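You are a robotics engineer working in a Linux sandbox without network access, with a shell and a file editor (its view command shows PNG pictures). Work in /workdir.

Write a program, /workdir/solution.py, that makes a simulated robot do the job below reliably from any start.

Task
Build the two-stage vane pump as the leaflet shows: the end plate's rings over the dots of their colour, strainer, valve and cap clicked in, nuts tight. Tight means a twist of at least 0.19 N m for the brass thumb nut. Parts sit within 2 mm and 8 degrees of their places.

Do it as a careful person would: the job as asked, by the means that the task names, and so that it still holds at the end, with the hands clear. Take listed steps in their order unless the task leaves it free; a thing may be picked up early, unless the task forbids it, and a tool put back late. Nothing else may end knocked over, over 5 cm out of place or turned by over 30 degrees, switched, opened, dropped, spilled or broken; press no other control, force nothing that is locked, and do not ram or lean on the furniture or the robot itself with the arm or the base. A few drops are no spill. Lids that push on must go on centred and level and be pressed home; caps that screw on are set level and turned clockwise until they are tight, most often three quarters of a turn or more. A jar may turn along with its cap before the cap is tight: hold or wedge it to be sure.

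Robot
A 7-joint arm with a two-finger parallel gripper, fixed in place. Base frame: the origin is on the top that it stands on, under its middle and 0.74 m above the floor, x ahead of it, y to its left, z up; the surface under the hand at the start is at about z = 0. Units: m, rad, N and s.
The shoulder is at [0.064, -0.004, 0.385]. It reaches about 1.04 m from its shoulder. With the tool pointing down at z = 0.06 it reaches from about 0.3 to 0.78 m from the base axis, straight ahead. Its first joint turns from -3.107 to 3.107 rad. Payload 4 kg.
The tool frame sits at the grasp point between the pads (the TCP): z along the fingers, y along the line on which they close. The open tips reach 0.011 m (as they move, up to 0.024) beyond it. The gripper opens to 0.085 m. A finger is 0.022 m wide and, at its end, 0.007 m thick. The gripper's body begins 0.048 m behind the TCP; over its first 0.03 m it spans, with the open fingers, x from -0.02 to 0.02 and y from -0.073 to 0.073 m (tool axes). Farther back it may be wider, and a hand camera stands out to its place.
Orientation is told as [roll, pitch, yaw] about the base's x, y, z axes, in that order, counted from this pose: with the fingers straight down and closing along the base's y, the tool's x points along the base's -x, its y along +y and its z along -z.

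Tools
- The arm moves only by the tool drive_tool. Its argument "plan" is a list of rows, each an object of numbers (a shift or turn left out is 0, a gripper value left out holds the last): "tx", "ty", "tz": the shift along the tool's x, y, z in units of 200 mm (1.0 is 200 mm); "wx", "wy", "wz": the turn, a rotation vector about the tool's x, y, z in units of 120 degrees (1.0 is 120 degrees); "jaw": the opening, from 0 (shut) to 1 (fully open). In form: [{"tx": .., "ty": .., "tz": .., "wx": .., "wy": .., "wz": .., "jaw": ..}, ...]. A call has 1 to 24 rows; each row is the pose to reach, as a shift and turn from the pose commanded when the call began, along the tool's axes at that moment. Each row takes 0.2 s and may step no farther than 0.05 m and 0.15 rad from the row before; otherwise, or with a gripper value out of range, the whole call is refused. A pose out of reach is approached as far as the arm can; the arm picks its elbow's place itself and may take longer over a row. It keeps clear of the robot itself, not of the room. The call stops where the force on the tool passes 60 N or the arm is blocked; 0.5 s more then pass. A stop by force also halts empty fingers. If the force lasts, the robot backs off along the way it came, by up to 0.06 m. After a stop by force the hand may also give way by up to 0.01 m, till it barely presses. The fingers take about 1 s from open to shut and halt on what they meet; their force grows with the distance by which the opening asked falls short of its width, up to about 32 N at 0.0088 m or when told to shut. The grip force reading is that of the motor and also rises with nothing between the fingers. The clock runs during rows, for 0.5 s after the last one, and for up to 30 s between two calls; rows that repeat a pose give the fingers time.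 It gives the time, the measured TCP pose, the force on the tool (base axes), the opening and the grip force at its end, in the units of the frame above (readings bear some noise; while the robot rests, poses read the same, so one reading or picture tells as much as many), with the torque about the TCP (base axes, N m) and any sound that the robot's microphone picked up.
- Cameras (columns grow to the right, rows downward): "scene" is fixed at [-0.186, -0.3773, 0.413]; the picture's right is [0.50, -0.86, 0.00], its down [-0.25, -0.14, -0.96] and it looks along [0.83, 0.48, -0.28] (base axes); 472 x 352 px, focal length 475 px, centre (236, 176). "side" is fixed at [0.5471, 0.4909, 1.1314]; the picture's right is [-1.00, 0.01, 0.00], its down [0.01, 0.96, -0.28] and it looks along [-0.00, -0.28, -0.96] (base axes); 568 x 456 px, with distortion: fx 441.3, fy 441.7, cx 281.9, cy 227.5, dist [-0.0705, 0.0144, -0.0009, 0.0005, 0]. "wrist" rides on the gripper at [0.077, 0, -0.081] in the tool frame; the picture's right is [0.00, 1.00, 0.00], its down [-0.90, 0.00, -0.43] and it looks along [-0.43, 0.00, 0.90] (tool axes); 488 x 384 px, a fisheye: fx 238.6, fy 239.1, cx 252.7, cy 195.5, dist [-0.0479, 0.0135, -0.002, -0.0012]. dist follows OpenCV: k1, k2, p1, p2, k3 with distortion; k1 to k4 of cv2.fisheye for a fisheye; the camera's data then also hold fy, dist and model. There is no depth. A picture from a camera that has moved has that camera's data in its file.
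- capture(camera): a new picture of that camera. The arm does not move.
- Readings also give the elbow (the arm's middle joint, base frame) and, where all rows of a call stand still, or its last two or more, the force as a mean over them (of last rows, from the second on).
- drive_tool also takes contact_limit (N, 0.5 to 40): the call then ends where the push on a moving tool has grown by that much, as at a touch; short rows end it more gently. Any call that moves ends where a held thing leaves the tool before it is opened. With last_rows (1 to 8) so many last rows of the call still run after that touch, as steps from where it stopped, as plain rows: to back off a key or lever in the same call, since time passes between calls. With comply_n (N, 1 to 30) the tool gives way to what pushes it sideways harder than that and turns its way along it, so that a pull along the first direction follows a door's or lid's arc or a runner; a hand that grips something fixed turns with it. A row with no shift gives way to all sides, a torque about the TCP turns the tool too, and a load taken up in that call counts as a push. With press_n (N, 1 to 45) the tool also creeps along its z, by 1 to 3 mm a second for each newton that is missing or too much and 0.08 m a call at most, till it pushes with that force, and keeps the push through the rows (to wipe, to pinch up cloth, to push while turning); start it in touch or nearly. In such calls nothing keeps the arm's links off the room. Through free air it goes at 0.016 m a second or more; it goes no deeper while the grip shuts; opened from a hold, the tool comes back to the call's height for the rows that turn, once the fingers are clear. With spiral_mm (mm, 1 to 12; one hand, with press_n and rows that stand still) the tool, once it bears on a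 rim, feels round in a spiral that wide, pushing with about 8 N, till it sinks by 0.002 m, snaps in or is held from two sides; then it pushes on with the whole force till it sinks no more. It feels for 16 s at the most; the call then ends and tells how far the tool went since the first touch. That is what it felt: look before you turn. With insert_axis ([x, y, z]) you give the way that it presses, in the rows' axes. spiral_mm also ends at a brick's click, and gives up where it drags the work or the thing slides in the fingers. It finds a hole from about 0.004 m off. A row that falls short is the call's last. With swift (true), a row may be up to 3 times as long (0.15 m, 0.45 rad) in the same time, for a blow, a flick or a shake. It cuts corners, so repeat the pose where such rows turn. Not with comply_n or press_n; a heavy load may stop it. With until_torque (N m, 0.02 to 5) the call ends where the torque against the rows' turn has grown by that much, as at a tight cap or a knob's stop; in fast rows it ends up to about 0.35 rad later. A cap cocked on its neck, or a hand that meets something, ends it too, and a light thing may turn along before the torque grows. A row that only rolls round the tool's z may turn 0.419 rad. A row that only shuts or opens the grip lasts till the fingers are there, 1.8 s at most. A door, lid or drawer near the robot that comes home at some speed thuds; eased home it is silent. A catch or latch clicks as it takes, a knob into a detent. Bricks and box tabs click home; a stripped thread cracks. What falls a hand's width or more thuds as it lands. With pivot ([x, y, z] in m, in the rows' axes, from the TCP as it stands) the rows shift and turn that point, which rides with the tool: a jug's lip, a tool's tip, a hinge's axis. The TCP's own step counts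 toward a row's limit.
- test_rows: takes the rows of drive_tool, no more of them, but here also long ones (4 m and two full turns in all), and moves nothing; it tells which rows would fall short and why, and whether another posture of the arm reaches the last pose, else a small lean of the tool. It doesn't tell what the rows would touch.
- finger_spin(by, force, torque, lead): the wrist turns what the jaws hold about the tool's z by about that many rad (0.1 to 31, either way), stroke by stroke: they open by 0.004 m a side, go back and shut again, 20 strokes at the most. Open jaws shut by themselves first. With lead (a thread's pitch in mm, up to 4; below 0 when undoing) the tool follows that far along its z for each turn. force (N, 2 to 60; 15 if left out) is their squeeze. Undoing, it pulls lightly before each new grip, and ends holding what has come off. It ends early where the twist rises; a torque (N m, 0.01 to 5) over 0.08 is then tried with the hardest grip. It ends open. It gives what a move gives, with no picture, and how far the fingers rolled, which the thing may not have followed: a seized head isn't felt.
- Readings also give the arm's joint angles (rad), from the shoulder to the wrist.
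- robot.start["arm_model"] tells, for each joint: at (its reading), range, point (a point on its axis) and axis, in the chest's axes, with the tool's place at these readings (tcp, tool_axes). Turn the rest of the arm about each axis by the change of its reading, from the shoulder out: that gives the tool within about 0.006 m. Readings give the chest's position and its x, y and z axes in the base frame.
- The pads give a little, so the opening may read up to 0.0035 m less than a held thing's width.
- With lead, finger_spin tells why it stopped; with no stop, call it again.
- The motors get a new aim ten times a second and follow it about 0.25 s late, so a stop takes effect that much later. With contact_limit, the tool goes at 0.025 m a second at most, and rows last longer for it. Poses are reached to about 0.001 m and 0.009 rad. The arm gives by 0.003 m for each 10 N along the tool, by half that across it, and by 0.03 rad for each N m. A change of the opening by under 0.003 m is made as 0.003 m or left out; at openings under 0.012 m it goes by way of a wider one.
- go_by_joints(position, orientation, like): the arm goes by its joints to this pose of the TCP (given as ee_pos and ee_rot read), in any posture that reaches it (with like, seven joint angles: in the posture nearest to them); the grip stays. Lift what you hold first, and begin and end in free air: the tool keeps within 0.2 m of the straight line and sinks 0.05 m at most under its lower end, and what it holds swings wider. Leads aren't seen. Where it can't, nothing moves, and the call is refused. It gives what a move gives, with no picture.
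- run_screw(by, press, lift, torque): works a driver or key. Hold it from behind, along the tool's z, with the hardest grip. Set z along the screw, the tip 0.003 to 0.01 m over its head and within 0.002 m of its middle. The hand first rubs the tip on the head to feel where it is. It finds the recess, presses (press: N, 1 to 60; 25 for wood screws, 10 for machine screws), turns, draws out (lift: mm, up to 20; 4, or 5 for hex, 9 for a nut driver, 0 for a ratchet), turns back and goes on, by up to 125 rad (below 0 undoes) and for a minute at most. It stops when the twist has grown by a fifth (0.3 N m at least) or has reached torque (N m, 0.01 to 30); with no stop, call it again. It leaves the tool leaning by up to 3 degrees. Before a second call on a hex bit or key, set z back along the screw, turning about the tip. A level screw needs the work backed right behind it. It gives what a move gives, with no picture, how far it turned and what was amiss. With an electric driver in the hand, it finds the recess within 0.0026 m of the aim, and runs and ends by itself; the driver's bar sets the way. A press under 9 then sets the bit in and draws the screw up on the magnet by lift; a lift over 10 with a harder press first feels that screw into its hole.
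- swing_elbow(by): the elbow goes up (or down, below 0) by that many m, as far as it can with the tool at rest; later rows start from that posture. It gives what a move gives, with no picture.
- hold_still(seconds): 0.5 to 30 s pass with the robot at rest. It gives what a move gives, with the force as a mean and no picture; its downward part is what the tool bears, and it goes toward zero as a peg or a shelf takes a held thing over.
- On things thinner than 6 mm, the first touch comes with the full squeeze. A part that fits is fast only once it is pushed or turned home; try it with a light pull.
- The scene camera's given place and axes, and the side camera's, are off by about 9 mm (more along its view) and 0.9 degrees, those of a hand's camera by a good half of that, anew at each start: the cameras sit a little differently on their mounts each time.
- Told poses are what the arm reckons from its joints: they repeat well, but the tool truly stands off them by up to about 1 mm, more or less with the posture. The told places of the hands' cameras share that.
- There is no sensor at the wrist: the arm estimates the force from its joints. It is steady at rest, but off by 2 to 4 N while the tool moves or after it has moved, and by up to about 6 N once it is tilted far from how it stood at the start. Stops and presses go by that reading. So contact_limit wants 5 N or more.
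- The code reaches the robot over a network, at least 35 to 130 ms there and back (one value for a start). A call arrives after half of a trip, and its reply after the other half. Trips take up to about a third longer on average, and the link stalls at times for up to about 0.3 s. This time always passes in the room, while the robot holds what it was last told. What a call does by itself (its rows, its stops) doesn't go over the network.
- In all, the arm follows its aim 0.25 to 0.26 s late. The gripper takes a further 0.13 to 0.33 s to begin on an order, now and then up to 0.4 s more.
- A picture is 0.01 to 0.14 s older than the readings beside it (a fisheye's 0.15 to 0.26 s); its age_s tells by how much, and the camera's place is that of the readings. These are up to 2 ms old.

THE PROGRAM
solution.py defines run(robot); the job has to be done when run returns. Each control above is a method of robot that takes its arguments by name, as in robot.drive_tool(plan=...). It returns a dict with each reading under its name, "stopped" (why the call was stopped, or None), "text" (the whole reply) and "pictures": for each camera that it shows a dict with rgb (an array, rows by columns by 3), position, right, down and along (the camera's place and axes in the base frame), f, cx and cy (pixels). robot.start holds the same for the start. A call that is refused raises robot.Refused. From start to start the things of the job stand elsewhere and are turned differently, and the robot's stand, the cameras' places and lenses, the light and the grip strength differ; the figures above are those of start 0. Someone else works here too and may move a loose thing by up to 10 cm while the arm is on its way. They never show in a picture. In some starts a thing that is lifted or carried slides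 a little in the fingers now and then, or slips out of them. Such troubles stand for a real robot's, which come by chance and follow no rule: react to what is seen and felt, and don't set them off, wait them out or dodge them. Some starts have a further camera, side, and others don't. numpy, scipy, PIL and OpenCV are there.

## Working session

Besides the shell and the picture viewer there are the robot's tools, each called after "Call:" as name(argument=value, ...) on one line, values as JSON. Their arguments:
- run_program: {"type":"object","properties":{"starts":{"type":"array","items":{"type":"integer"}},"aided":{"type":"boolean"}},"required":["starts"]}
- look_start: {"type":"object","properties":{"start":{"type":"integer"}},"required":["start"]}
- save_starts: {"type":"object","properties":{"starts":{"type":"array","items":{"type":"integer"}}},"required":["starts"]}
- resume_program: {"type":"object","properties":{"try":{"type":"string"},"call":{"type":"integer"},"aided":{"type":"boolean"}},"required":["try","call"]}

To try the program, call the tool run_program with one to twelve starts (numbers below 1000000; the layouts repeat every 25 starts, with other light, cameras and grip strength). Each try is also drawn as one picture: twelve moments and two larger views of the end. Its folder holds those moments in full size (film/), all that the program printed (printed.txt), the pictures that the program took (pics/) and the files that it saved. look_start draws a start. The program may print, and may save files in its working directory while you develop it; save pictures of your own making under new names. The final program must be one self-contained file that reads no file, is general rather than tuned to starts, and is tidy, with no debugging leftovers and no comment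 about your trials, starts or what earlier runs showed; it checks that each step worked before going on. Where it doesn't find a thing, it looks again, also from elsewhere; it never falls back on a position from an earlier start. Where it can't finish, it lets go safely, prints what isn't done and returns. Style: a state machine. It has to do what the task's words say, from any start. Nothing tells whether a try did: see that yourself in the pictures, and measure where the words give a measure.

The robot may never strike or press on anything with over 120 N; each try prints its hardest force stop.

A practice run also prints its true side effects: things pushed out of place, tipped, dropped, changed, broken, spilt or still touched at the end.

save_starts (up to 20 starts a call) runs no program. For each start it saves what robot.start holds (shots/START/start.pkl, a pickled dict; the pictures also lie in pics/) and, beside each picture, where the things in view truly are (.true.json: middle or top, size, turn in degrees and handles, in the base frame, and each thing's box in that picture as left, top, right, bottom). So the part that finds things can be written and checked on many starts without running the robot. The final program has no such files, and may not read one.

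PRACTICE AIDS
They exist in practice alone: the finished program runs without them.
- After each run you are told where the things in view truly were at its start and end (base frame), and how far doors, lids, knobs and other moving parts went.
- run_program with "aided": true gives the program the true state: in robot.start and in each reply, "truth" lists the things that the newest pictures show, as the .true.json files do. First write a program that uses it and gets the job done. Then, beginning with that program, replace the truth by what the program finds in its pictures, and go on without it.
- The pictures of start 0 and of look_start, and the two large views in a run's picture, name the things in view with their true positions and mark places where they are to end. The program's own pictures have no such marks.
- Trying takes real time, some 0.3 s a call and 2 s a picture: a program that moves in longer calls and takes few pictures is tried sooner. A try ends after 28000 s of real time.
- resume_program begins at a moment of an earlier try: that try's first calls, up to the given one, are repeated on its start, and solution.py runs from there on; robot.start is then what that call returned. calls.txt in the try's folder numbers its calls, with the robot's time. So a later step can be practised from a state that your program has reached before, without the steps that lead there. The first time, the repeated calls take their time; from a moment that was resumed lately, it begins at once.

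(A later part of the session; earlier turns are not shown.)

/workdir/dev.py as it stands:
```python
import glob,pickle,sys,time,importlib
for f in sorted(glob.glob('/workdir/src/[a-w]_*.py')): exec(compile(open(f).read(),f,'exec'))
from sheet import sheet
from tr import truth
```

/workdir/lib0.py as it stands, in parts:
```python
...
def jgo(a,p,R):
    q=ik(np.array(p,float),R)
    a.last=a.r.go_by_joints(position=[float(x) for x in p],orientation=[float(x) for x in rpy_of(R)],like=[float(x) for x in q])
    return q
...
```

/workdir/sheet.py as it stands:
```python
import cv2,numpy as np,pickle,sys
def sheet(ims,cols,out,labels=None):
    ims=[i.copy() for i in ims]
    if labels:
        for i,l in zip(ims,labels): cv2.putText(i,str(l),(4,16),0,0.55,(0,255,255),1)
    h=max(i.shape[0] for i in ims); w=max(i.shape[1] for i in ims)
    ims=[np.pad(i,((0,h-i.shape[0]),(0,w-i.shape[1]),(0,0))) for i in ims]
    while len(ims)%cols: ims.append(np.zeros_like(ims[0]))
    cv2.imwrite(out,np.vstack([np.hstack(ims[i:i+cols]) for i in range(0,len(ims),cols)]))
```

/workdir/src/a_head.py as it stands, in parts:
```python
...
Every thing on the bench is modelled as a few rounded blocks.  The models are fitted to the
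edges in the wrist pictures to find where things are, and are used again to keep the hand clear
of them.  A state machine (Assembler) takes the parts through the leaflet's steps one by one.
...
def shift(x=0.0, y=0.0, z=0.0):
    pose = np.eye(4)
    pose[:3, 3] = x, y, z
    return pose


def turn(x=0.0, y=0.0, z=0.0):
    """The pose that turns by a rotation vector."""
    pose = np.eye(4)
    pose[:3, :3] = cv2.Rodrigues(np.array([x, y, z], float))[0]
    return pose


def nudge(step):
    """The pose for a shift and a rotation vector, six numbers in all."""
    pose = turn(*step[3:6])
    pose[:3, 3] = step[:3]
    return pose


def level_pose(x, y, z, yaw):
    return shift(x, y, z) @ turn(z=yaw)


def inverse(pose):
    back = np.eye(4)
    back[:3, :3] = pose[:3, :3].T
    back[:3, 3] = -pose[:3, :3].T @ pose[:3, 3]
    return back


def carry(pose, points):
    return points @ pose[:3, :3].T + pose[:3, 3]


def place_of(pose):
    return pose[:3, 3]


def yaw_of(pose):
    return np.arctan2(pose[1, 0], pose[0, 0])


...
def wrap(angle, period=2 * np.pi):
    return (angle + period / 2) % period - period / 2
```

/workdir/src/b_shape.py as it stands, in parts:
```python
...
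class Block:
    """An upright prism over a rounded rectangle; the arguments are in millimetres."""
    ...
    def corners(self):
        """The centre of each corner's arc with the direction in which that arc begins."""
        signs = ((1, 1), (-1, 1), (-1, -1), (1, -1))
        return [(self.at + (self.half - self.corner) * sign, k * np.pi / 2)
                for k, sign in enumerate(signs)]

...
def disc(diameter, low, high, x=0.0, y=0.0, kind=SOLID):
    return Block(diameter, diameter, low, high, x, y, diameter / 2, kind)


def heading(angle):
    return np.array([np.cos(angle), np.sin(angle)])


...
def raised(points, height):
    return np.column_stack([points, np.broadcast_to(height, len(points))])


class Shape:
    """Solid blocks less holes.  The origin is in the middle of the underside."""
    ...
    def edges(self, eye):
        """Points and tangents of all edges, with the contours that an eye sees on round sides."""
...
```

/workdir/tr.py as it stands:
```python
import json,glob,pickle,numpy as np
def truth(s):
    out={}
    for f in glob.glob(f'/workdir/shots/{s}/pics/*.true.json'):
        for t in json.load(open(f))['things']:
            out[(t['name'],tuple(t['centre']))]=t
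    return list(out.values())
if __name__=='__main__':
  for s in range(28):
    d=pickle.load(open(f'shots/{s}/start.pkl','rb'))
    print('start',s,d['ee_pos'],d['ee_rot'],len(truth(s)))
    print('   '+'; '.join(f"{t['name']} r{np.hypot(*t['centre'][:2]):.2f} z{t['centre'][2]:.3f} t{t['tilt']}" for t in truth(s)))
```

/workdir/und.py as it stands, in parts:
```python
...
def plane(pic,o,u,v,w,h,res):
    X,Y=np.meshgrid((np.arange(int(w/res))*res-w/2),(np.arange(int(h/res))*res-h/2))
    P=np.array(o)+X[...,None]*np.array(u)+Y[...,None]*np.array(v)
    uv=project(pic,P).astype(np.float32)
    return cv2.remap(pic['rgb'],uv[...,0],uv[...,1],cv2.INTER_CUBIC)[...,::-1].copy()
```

View /workdir/v/a.png

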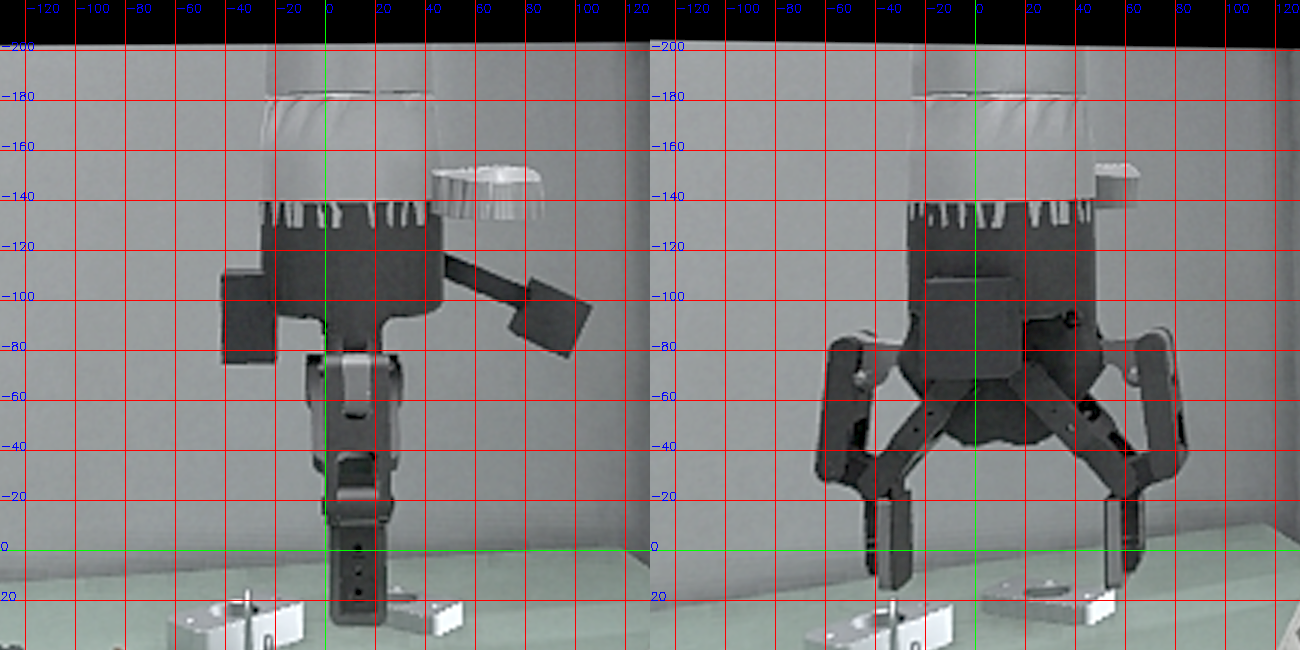

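```bash
cd /workdir; cat > src/c_models.py <<'E'

# ---------------------------------------------------------------------------------------------
# The things of the job
# ---------------------------------------------------------------------------------------------

STUD_X, BLUE_X, RED_X = 46, -27, 27


def slab(height, *more):
    """A layer of the pump's stack, with its two stud holes."""
    return Shape(Block(116, 54, 0, height, corner=12),
                 *(disc(7.4, -1, height + 1, x, kind=HOLE) for x in (-STUD_X, STUD_X)),
                 *more, step=2.5)


def stator(height):
    return slab(height, disc(40, -1, height + 1, kind=HOLE))


def rotor(height):
    return Shape(disc(36, 0, height), Block(9, 12, -1, height + 1, kind=HOLE),
                 *(Block(12, 6, -1, height + 1, x, kind=HOLE) for x in (-14, 14)))


def plug(stem, stem_length, head, head_length):
    return Shape(disc(stem, 0, stem_length), disc(head, stem_length, stem_length + head_length))


SHAPES = {
    "base": Shape(Block(156, 90, 0, 8), Block(116, 54, 8, 40, corner=12), Block(8, 11, 40, 98),
                  *(disc(6, 40, 136, x) for x in (-STUD_X, STUD_X)), step=3),
    "valve holder": Shape(Block(124, 40, 0, 12, corner=4), disc(22, -1, 13, 38, kind=HOLE),
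                          disc(9, -1, 13, 0, kind=HOLE), disc(12, -1, 13, -38, kind=HOLE),
                          step=2.5),
    "vane holder": Shape(Block(124, 40, 0, 8), Block(124, 26, 8, 14),
                         *(Block(11, 6, 8, 15, x, kind=HOLE) for x in (-45, -15, 15, 45)),
                         step=2.5),
    "tall rotor": rotor(29.4),
    "short rotor": rotor(17.4),
    "tall stator": stator(30),
    "short stator": stator(18),
    "tall vane": Shape(Block(10, 5, 0, 29), step=1.2),
    "short vane": Shape(Block(10, 5, 0, 17), step=1.2),
    "middle plate": slab(8, disc(22, -1, 9, kind=HOLE)),
    "end plate": slab(10, disc(21, -1, 11, kind=HOLE), disc(11, -1, 11, BLUE_X, kind=HOLE),
                      disc(9, -1, 11, RED_X, kind=HOLE),
                      *(disc(20, 10, 10, x, kind=PAINT) for x in (BLUE_X, RED_X))),
    "cap": plug(20, 8, 27, 10),
    "valve": plug(8, 8, 17, 14),
    "strainer": plug(10, 8, 17, 14),
    "spacer": Shape(disc(14, 0, 16), disc(7, -1, 17, kind=HOLE), step=1.2),
    "nut": Shape(disc(25, 0, 14), disc(6.5, -1, 15, kind=HOLE)),
}


@dataclass(eq=False)
class Body:
    """A shape at a pose."""
    kind: str
    pose: np.ndarray
    shape: Shape = None

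    def __post_init__(self):
        self.shape = self.shape or SHAPES[self.kind]

    @property
    def middle(self):
        return carry(self.pose, self.shape.middle)

    def distance(self, points):
        return self.shape.distance(carry(inverse(self.pose), points))

    def hides(self, points, eye, margin=-0.02 * MM):
        back = inverse(self.pose)
        return self.shape.hides(carry(back, points), carry(back, eye), margin)


# ---------------------------------------------------------------------------------------------
# The hand (in the tool frame)
# ---------------------------------------------------------------------------------------------

FULL_GAP, PAD_HALF_WIDTH = 85 * MM, 11 * MM
HAND_BODY = Shape(disc(76, -310, -96), Block(28, 76, -96, -62), Block(26, 46, -62, -46),
                  Block(22, 38, -114, -78, -41), Block(34, 32, -112, -78, 79),
                  Block(30, 12, -122, -98, 50), Block(46, 92, -158, -135, 55), step=50)
FINGER = Shape(Block(22, 7, -37.5, 0, 0, 3.5), Block(21, 13, -40, -6, 0, 6.5),
               Block(28, 18, -52, -37.5, 0, 9), Block(20, 32, -50, -37, 0, 16), step=50)
INNER_LINK = Shape(Block(39, 12, -5, 63), step=50)
OUTER_LINK = Shape(Block(30, 13, -6, 54), step=50)


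def tip_reach(gap):
    """How far the fingertips stand beyond the tool point at an opening."""
    return np.sqrt((57.5 * MM) ** 2 - (gap / 2 - 5.7 * MM) ** 2) - 33 * MM


def hand_bodies(gap):
    """The hand's pieces at an opening."""
    def link(shape, start, end):
        return shape, shift(0, *start) @ turn(x=-np.arctan2(end[0] - start[0], end[1] - start[1]))

    tip = tip_reach(gap)
    swing = np.arccos((gap / 2 - 5.7 * MM) / (57.5 * MM)) - np.arctan2(44, 37)
    crank = np.array([30.6, -83.5]) * MM + 31.8 * MM * heading(swing - 0.13)
    pieces = [(FINGER, shift(0, gap / 2, tip)),
              link(INNER_LINK, (13.2 * MM, -77.5 * MM), (gap / 2 + 7.5 * MM, tip - 44.5 * MM)),
              link(OUTER_LINK, crank, (gap / 2 + 25.5 * MM, tip - 45 * MM))]
    return [Body("hand", np.eye(4), HAND_BODY)] + [
        Body("hand", side @ pose, shape)
        for side in (np.eye(4), turn(z=np.pi)) for shape, pose in pieces]

E
cat > src/d_view.py <<'E'

# ---------------------------------------------------------------------------------------------
# Pictures and edge fitting
# ---------------------------------------------------------------------------------------------

LENS_REACH = 1.02          # rad off the axis up to which the fisheye gives a usable picture


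def sample(image, pixels):
    """Bilinear samples of an image at an array of pixel positions (at least two-dimensional)."""
    grid = np.ascontiguousarray(pixels, np.float32)
    return cv2.remap(image, grid, None, cv2.INTER_LINEAR, borderMode=cv2.BORDER_REPLICATE)


class Camera:
    """The wrist camera: its lens, where it is said to sit and where it is found to sit."""

    def __init__(self, picture, tool):
        self.focal = np.array([picture["f"], picture["fy"]])
        self.centre = np.array([picture["cx"], picture["cy"]])
        self.bend = np.concatenate([np.asarray(picture["dist"])[::-1], [1.0]])
        self.size = np.array(picture["rgb"].shape[1::-1])
        self.told_mount = inverse(tool) @ self.told_pose(picture)
        self.mount = self.told_mount

    @staticmethod
    def told_pose(picture):
        pose = shift(*picture["position"])
        axes = np.column_stack([picture["right"], picture["down"], picture["along"]])
        pose[:3, :3] = Rotation.from_matrix(axes).as_matrix()
        return pose

    def project(self, points):
        """The pixels of points given in the camera's frame."""
        radius = np.maximum(np.hypot(points[..., 0], points[..., 1]), 1e-9)
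        angle = np.minimum(np.arctan2(radius, points[..., 2]), 1.6)
        scale = angle * np.polyval(self.bend, angle ** 2) / radius
        return self.centre + self.focal * points[..., :2] * scale[..., None]

    def rays(self, pixels):
        offset = (pixels - self.centre) / self.focal
        bent = np.maximum(np.linalg.norm(offset, axis=-1, keepdims=True), 1e-9)
        angle = bent
        for _ in range(6):
            angle = bent / np.polyval(self.bend, angle ** 2)
        return np.concatenate([offset * np.sin(angle) / bent, np.cos(angle)], axis=-1)

    def shows(self, pixels):
        in_frame = np.all((pixels > 4) & (pixels < self.size - 5), axis=-1)
        offset = np.linalg.norm((pixels - self.centre) / self.focal, axis=-1)
        return in_frame & (offset < LENS_REACH)

    def hand_mask(self, gap, widen):
        """The pixels that the hand covers, widened by so many pixels."""
        mask = np.zeros(self.size[::-1], np.uint8)
        for body in hand_bodies(gap):
            for block in body.shape.solids[:5 if body.shape is HAND_BODY else None]:
                outline, _ = block.outline(8 * MM)
                outline = np.vstack([outline] + [[centre] for centre, _ in block.corners()])
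                heights = np.linspace(max(block.low, -0.11), block.high, 4)
                points = np.vstack([raised(outline, z) for z in heights])
                points = carry(inverse(self.mount) @ body.pose, points)
                points = points[points[:, 2] > 10 * MM]
                if len(points) > 2 and block.at[0] < 50 * MM:
                    hull = cv2.convexHull(np.round(self.project(points) * 16).astype(np.int32))
                    cv2.fillConvexPoly(mask, hull, 1, shift=4)
        return cv2.dilate(mask, np.ones((2 * widen + 1,) * 2, np.uint8)) > 0


class View:
    """One wrist picture with the tool's pose and the opening at that moment."""

    def __init__(self, camera, picture, gap):
        self.camera, self.gap = camera, gap
        self.tool = camera.told_pose(picture) @ inverse(camera.told_mount)
        self.image = cv2.GaussianBlur(picture["rgb"].astype(np.float32) / 255, (0, 0), 0.5)
        grain = self.image - cv2.GaussianBlur(self.image, (0, 0), 1.0)
        self.noise = max(float(np.median(np.abs(grain[60:220, 120:370]))), 0.0012)

    @property
    def pose(self):
        return self.tool @ self.camera.mount

    @property
    def eye(self):
        return place_of(self.pose)

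    def project(self, points):
        return self.camera.project(carry(inverse(self.pose), points))

    def at_height(self, pixels, height):
        """Where the rays through pixels meet a level plane."""
        rays = self.camera.rays(np.asarray(pixels, float)) @ self.pose[:3, :3].T
        return self.eye + rays * (height - self.eye[2]) / np.minimum(rays[..., 2:], -1e-3)

    def sees(self, points, others=()):
        """Which points are in the picture and hidden neither by the hand nor by other bodies."""
        seen = self.camera.shows(self.project(points))
        hand = [Body("hand", self.tool @ b.pose, b.shape) for b in hand_bodies(self.gap)[1:]]
        hand.append(Body("hand", self.tool, PALM))
        for bodies, margin in ((hand, 0.8 * MM), (others, 0.3 * MM)):
            for body in bodies:
                seen[seen] = ~body.hides(points[seen], self.eye, margin)
        return seen

    def edge_points(self, body, others=()):
        """The points and tangents (in the body's frame) of the edges that this view shows."""
        eye = carry(inverse(body.pose), self.eye)
        points, tangents = body.shape.edges(eye)
        seen = ~body.shape.hides(points, eye)
        seen[seen] = self.sees(carry(body.pose, points[seen]), others)
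        return points[seen], tangents[seen]

    def edge_steps(self, pixels, normals, reach):
        """For each pixel, how far along its normal the likeliest edge lies, and its strength."""
        offsets = np.arange(-reach - 1.5, reach + 1.6, 0.5)
        across = pixels[:, None] + offsets[:, None] * normals[:, None]
        along = (normals[:, ::-1] * [-1, 1])[:, None]
        profile = sum(sample(self.image, across + k * along) for k in (-1, 0, 1)) / 3
        slope = np.linalg.norm(profile[:, 2:] - profile[:, :-2], axis=2)
        before, here, after = slope[:, :-2], slope[:, 1:-1], slope[:, 2:]
        offsets = offsets[2:-2]
        merit = np.sqrt(here) * (here >= before) * (here > after) / (1 + (offsets / reach) ** 2)
        best = (np.arange(len(pixels)), merit.argmax(axis=1))
        bend = np.minimum(before[best] - 2 * here[best] + after[best], -1e-6)
        step = offsets[best[1]] + np.clip(0.25 * (before[best] - after[best]) / bend, -0.25, 0.25)
        strength = np.clip(here[best] / (8 * self.noise) - 0.4, 0, 1) * (merit[best] > 0)
        return step, strength


PALM = Shape(*HAND_BODY.solids[:3], step=50)


@dataclass
class Fit:
    """The outcome of an edge fit; support is the share of the shown edges that were found."""
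    values: np.ndarray
    support: float
    count: int
    spread: np.ndarray


def pixels_and_normals(camera, pose, points, tangents):
    pixels = camera.project(carry(pose, points))
    along = camera.project(carry(pose, points + 0.2 * MM * tangents)) - pixels
    length = np.maximum(np.linalg.norm(along, axis=1, keepdims=True), 1e-9)
    return pixels, along[:, ::-1] * [-1, 1] / length


def fit_edges(sightings, doubt, reaches):
    """Finds the values that lay model edges on picture edges.

    A sighting is (view, points, tangents, placing); placing(values) is the pose of the points in
    the camera's frame.  The values start at zero and are expected to stay within their doubt.
    Each round looks for edges as many pixels to each side as its reach.
    """
    sightings = [s for s in sightings if len(s[1]) > 3]
    doubt = np.asarray(doubt, float)
    values = np.zeros(len(doubt))
    if not sightings:
        return Fit(values, 0.0, 0, doubt)
    for reach in reaches:
        slopes, steps, strengths = [], [], []
        for view, points, tangents, placing in sightings:
            pixels, normals = pixels_and_normals(view.camera, placing(values), points, tangents)
            step, strength = view.edge_steps(pixels, normals, reach)
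            moved = np.stack([carry(placing(values + 1e-3 * change), points)
                              for change in np.diag(doubt)])
            slopes.append(np.sum((view.camera.project(moved) - pixels) * normals, axis=2).T * 1e3)
            steps.append(step)
            strengths.append(strength)
        slope, step, strength = np.vstack(slopes), np.hstack(steps), np.hstack(strengths)
        change = np.zeros(len(doubt))
        for width in np.array([0.8, 0.5, 0.35, 0.3]) * reach:
            weight = strength / (1 + ((step - slope @ change) / width) ** 2) ** 2
            normal = slope.T @ (slope * weight[:, None]) + np.eye(len(doubt))
            change = np.linalg.solve(normal, slope.T @ (weight * step) - values / doubt)
        values = values + change * doubt
    found = strength * np.exp(-0.5 * ((step - slope @ change) / 0.6) ** 2)
    return Fit(values, found.mean(), len(found), np.sqrt(np.diag(np.linalg.inv(normal))) * doubt)


WIDE, NARROW = (6, 5, 4, 3, 2), (2.5, 2, 1.5, 1.5)


def refine(body, views, others=(), doubt=(5, 5, 0, 0, 0, 8), rounds=(WIDE, NARROW), axes=None):
    """Moves a body onto its edges in the views and returns the fit.

    The doubt is that of its shift (mm) and its turn about its middle (degrees), along the base's
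    axes or those of the given pose; a zero holds that freedom.
    """
    doubt = np.array(doubt) * np.repeat([MM, DEG], 3)
    free = np.eye(6)[:, doubt > 0]
    frame = np.eye(4) if axes is None else axes.copy()
    frame[:3, 3] = body.middle
    first = body.pose
    gone = np.zeros(free.shape[1])

    def moved(values):
        return frame @ nudge(free @ values) @ inverse(frame) @ first

    for reaches in rounds:
        sightings = [(view, *view.edge_points(body, others),
                      lambda values, back=inverse(view.pose): back @ moved(values))
                     for view in views]
        fit = fit_edges(sightings, doubt[doubt > 0], reaches, gone)
        gone = fit.values
        body.pose = moved(gone)
    return fit

E
python3 - <<'E'
s=open('/workdir/src/d_view.py').read()
s=s.replace("def fit_edges(sightings, doubt, reaches):","def fit_edges(sightings, doubt, reaches, values):")
s=s.replace("The values start at zero and are expected to stay within their doubt.","The values are expected to lie within their doubt of zero.")
s=s.replace("    values = np.zeros(len(doubt))\n    if not sightings","    if not sightings")
open('/workdir/src/d_view.py','w').write(s)
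E
cat >> dev.py <<'E'
def start_camera(d):
    am=d['arm_model']; tool=shift(*d['ee_pos']); tool[:3,:3]=Rotation.from_matrix(np.array(am['tool_axes']).T).as_matrix()
    return Camera(d['pictures']['wrist'],tool)
def draw(view,bodies,scale=3,crop=None,others=True,gamma=0.8):
    im=cv2.resize((255*view.image[...,::-1]**gamma).astype(np.uint8),None,fx=scale,fy=scale,interpolation=cv2.INTER_CUBIC)
    allp=[]
    for b in bodies:
        P,_=view.edge_points(b,[o for o in bodies if o is not b] if others else ())
        if len(P)==0: continue
        uv=(view.project(carry(b.pose,P))+0.5)*scale-0.5; allp.append(uv)
        for u,v in uv: cv2.circle(im,(int(round(u)),int(round(v))),1 if scale>2.5 else 0,(255,0,255),-1)
    if crop is not None:
        c=(view.project(bodies[0].middle)*scale).astype(int); h=int(crop*scale)
        im=np.pad(im,((h,h),(h,h),(0,0))); c=np.clip(c,0,np.array(im.shape[1::-1])-2*h); im=im[c[1]:c[1]+2*h,c[0]:c[0]+2*h]
    return im
def ortho(view,pose,w,h,res=0.2,z=0):
    X,Y=np.meshgrid(np.arange(-w/2,w/2,res),-np.arange(-h/2,h/2,res))
    P=carry(pose,np.stack([X,Y,X*0+z],-1)*MM); uv=view.project(P).astype('f4')
    return (255*np.clip(cv2.remap(view.image,uv,None,cv2.INTER_CUBIC),0,1)[...,::-1]**0.7).astype(np.uint8)
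E
cat > t1.py <<'E'
from dev import *
cam=start_camera(pickle.load(open('shots/0/start.pkl','rb')))
def L(n,run='005'): return View(cam,pickle.load(open(f'runs/{run}_start0/{n}.pkl','rb'))['pic'],0.0853)
vs=[L(f'base{k}') for k in range(5)]
b=Body('base',level_pose(0.532,0.182,0,-133*DEG))
t=time.time(); f=refine(b,vs,doubt=(10,10,0,0,0,8),rounds=((12,10,8,6),WIDE,NARROW)); print(f,time.time()-t,place_of(b.pose),yaw_of(b.pose)/DEG)
sheet([draw(v,[b],2,130) for v in vs],3,'v/a.png')
E
python3 t1.py
```

```text
Fit(values=array([-0.00495374, -0.0079681 , -0.04994512]), support=np.float64(0.3036203168154024), count=2892, spread=array([6.00549016e-05, 6.19751334e-05, 1.30658170e-03])) 0.29645681381225586 [0.52704626 0.1740319  0.        ] -135.8616443226204
```

View /workdir/v/a.png

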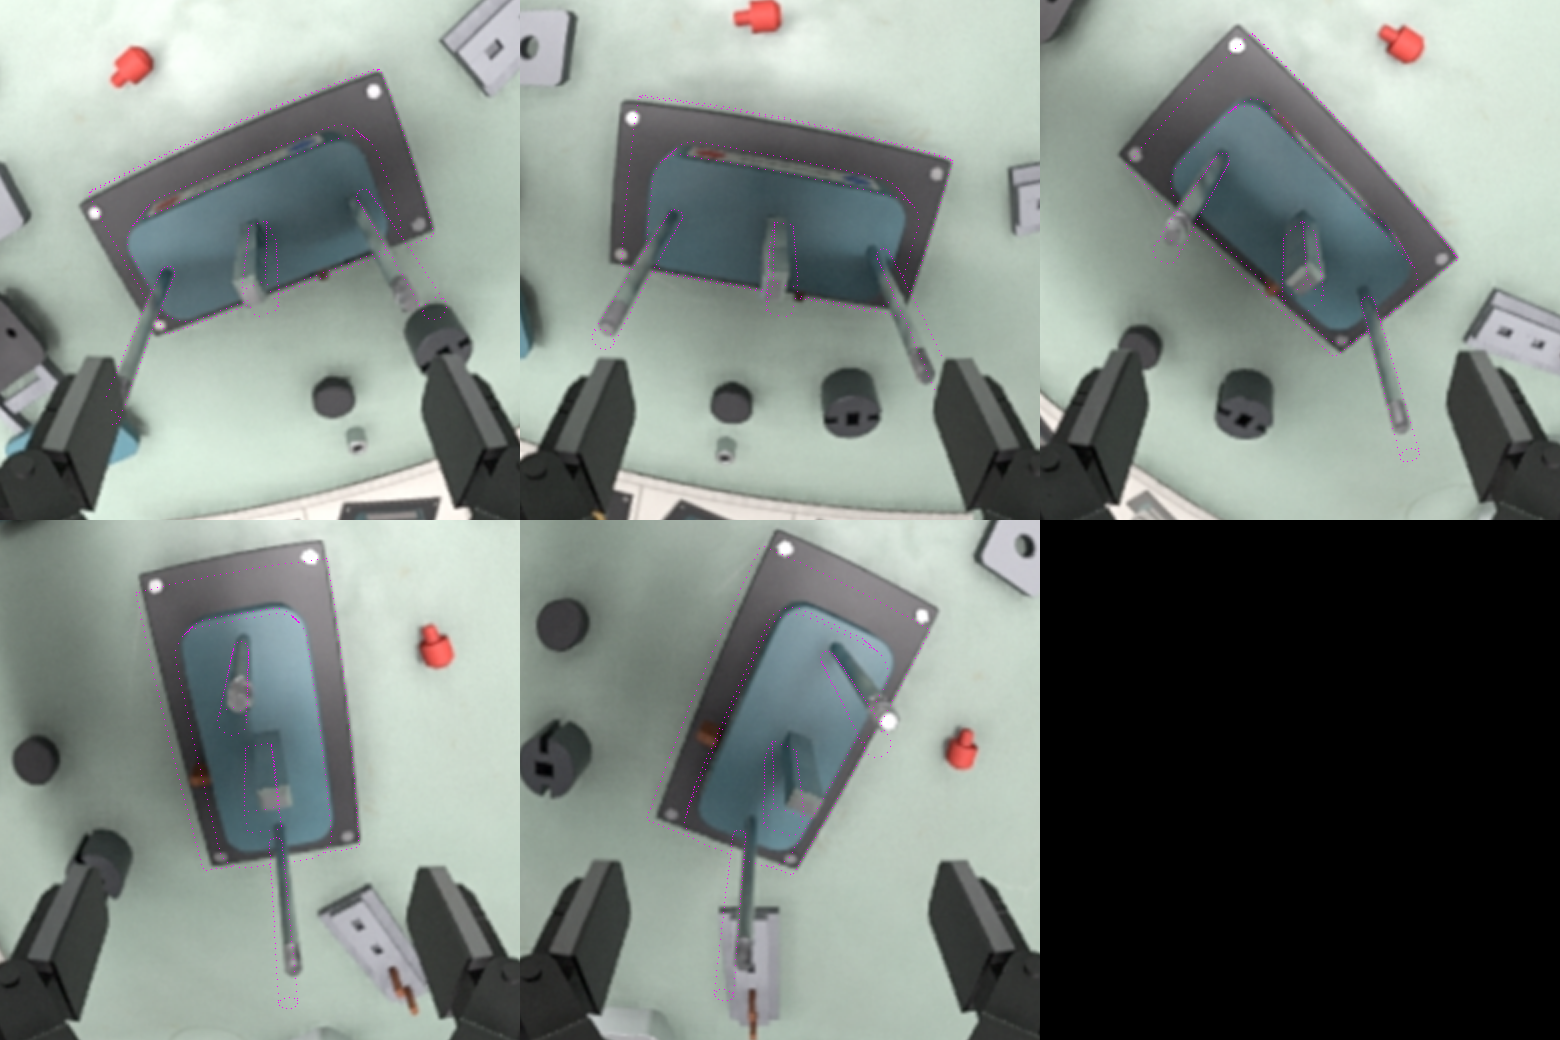

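```bash
cd /workdir; cat > t2.py <<'E'
from dev import *
ims=[]
for s in (0,1,5,7,18,20):
    d=pickle.load(open(f'shots/{s}/start.pkl','rb')); cam=start_camera(d); v=View(cam,d['pictures']['wrist'],0.0853)
    L=np.log(cv2.GaussianBlur(v.image,(0,0),0.7)+0.04); a=L[...,1]-(L[...,0]+L[...,2])/2; b=L[...,2]-L[...,0]
    yy,xx=np.mgrid[:384,:488]; ok=cam.shows(np.stack([xx,yy],-1))&~cam.hand_mask(0.0853,3)
    print(s,'noise',round(v.noise,4),'a pct',np.round(np.percentile(a[ok],[5,25,50,75,95]),3),'b',np.round(np.percentile(b[ok],[5,25,50,75,95]),3))
    A=cv2.applyColorMap(np.clip((a+0.1)/0.35*255,0,255).astype(np.uint8),cv2.COLORMAP_JET)*ok[...,None]
    B=cv2.applyColorMap(np.clip((b+0.3)/0.6*255,0,255).astype(np.uint8),cv2.COLORMAP_JET)*ok[...,None]
    ims+=[A[:300],B[:300]]
sheet(ims,4,'v/a.png')
E
python3 t2.py
```

```text
0 noise 0.0016 a pct [-0.02  -0.014  0.066  0.083  0.091] b [-0.029 -0.004  0.01   0.018  0.031]
1 noise 0.0028 a pct [-0.026 -0.01   0.047  0.071  0.082] b [0.035 0.099 0.121 0.131 0.151]
5 noise 0.0027 a pct [-0.001  0.008  0.062  0.102  0.114] b [-0.19  -0.155 -0.133 -0.121 -0.096]
7 noise 0.0025 a pct [-0.016  0.003  0.066  0.086  0.097] b [-0.039  0.026  0.048  0.057  0.076]
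18 noise 0.0021 a pct [0.005 0.017 0.065 0.104 0.117] b [0.024 0.084 0.11  0.124 0.144]
20 noise 0.0032 a pct [-0.028 -0.014  0.042  0.068  0.081] b [-0.202 -0.143 -0.119 -0.107 -0.09 ]
```

View /workdir/v/a.png

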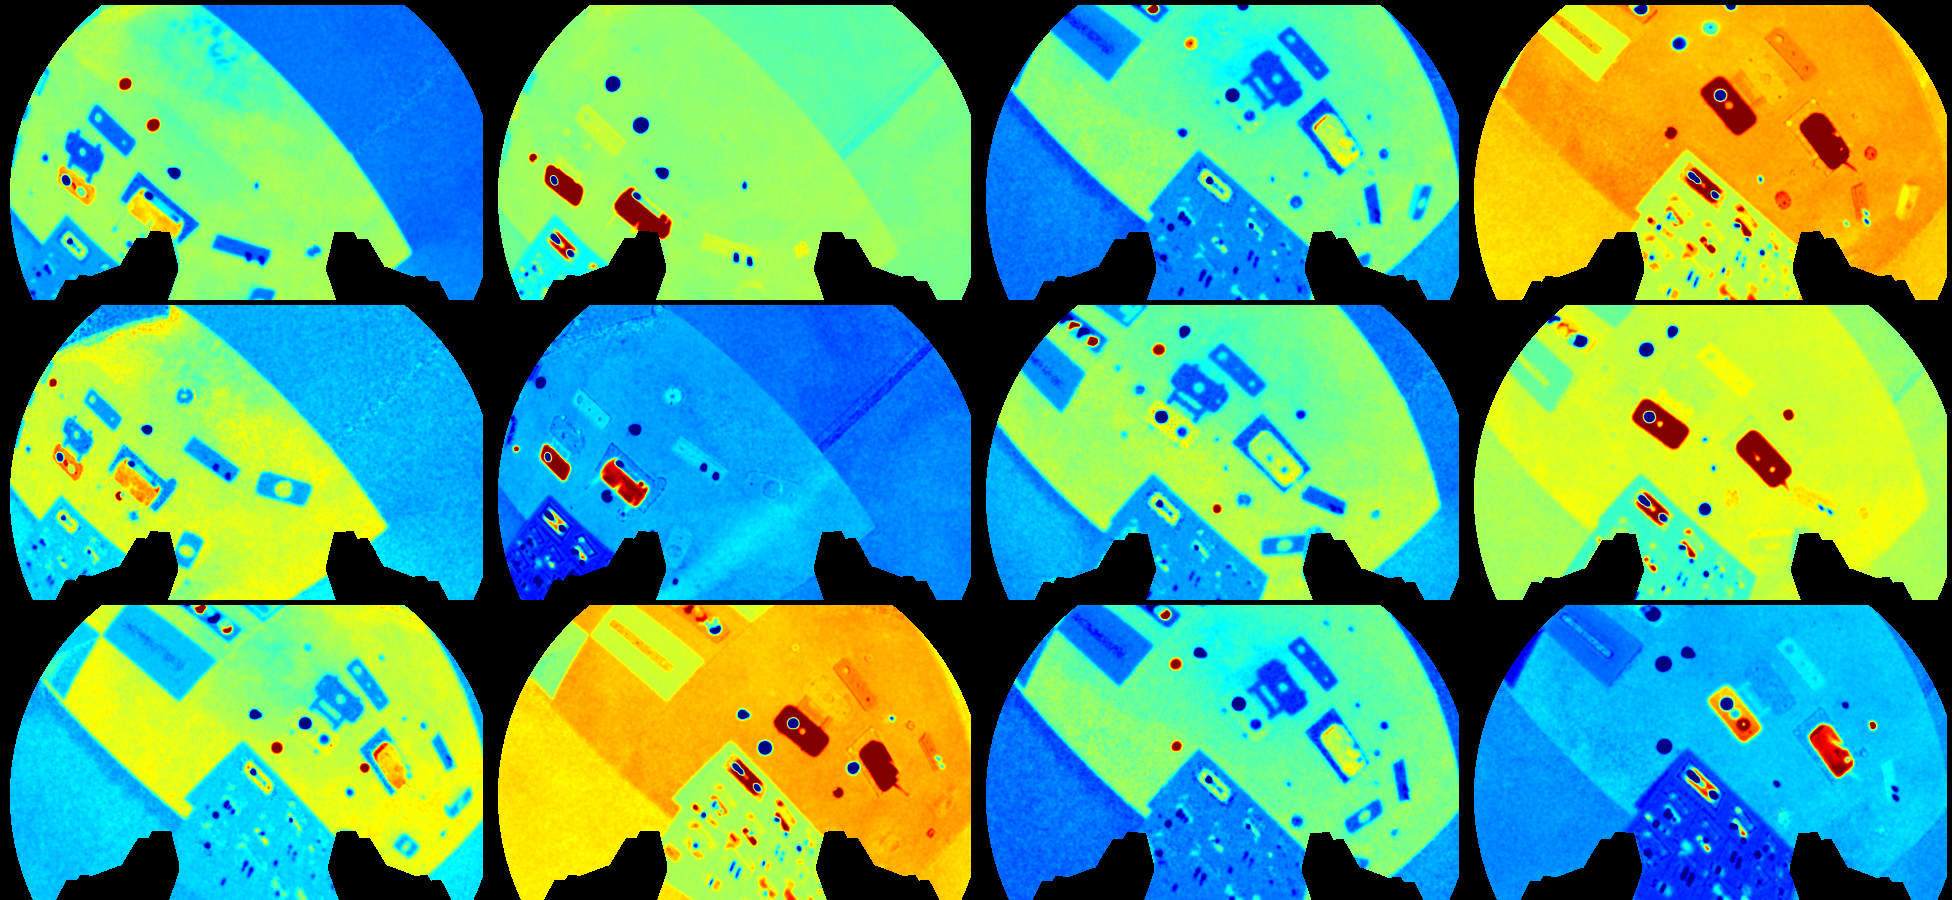

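```bash
cd /workdir; cat > t3.py <<'E'
from dev import *
import json
out={};ims=[]
for s in range(25):
    d=pickle.load(open(f'shots/{s}/start.pkl','rb')); cam=start_camera(d); v=View(cam,d['pictures']['wrist'],0.0853)
    L=np.log(cv2.GaussianBlur(v.image,(0,0),0.7)+0.04); a=L[...,1]-(L[...,0]+L[...,2])/2; b=L[...,2]-L[...,0]
    yy,xx=np.mgrid[:384,:488]; ok=cam.shows(np.stack([xx,yy],-1))&~cam.hand_mask(0.0853,3)
    hi=ok&(a>np.percentile(a[ok],70)); a0,b0=np.median(a[hi]),np.median(b[hi])
    teal=ok&(b>b0+0.15)&(a>a0-0.05)
    n,lab=cv2.connectedComponents(teal.astype(np.uint8)); best=None
    for k in range(1,n):
        px=np.argwhere(lab==k)[:,::-1]
        if len(px)<100: continue
        P=v.at_height(px,0.033); c=P.mean(0); w,e=np.linalg.eigh(np.cov(P[:,:2].T))
        for dy in (-10,0,10):
          B=Body('base',level_pose(c[0],c[1],0,np.arctan2(e[1,1],e[0,1])+dy*DEG))
          f=refine(B,[v],doubt=(10,10,0,0,0,8),rounds=((8,6),WIDE,NARROW))
          if best is None or f.support>best[0]: best=(f.support,B)
    B=best[1]; y=yaw_of(B.pose)
    if heading(y)@B.pose[:2,3]>0: y=wrap(y+np.pi)
    out[s]=[round(float(B.pose[0,3]),3),round(float(B.pose[1,3]),3),round(float(y),3)]
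    print(s,round(best[0],2),out[s],round(y/DEG)); ims.append(draw(v,[B],2,70))
json.dump(out,open('bases.json','w')); sheet(ims,7,'v/a.png',range(25))
E
python3 t3.py
```

```text
0 0.54 [0.517, 0.178, -2.347] -134
1 0.7 [0.485, 0.199, -2.359] -135
2 0.64 [0.487, 0.143, -2.375] -136
3 0.63 [0.24, -0.521, 2.355] 135
4 0.62 [0.48, 0.133, -2.354] -135
5 0.63 [0.455, 0.097, -2.349] -135
6 0.61 [0.489, 0.133, -2.35] -135
7 0.63 [0.51, 0.161, -2.357] -135
8 0.62 [0.551, 0.203, -2.342] -134
9 0.67 [0.556, 0.206, -2.349] -135
10 0.65 [0.559, 0.206, -2.356] -135
11 0.51 [0.555, 0.209, -2.393] -137
12 0.38 [0.596, -0.097, 2.067] 118
13 0.51 [0.443, 0.104, -2.316] -133
14 0.75 [0.519, 0.171, -2.354] -135
15 0.62 [0.483, 0.206, -2.356] -135
16 0.65 [0.524, 0.162, -2.343] -134
17 0.69 [0.521, 0.162, -2.359] -135
18 0.66 [0.482, 0.127, -2.349] -135
19 0.64 [0.413, 0.058, -2.33] -134
20 0.69 [0.49, 0.209, -2.367] -136
21 0.63 [0.525, 0.159, -2.352] -135
22 0.61 [0.45, 0.101, -2.366] -136
23 0.63 [0.542, -0.251, 3.14] 180
24 0.56 [0.486, 0.201, -2.338] -134
```

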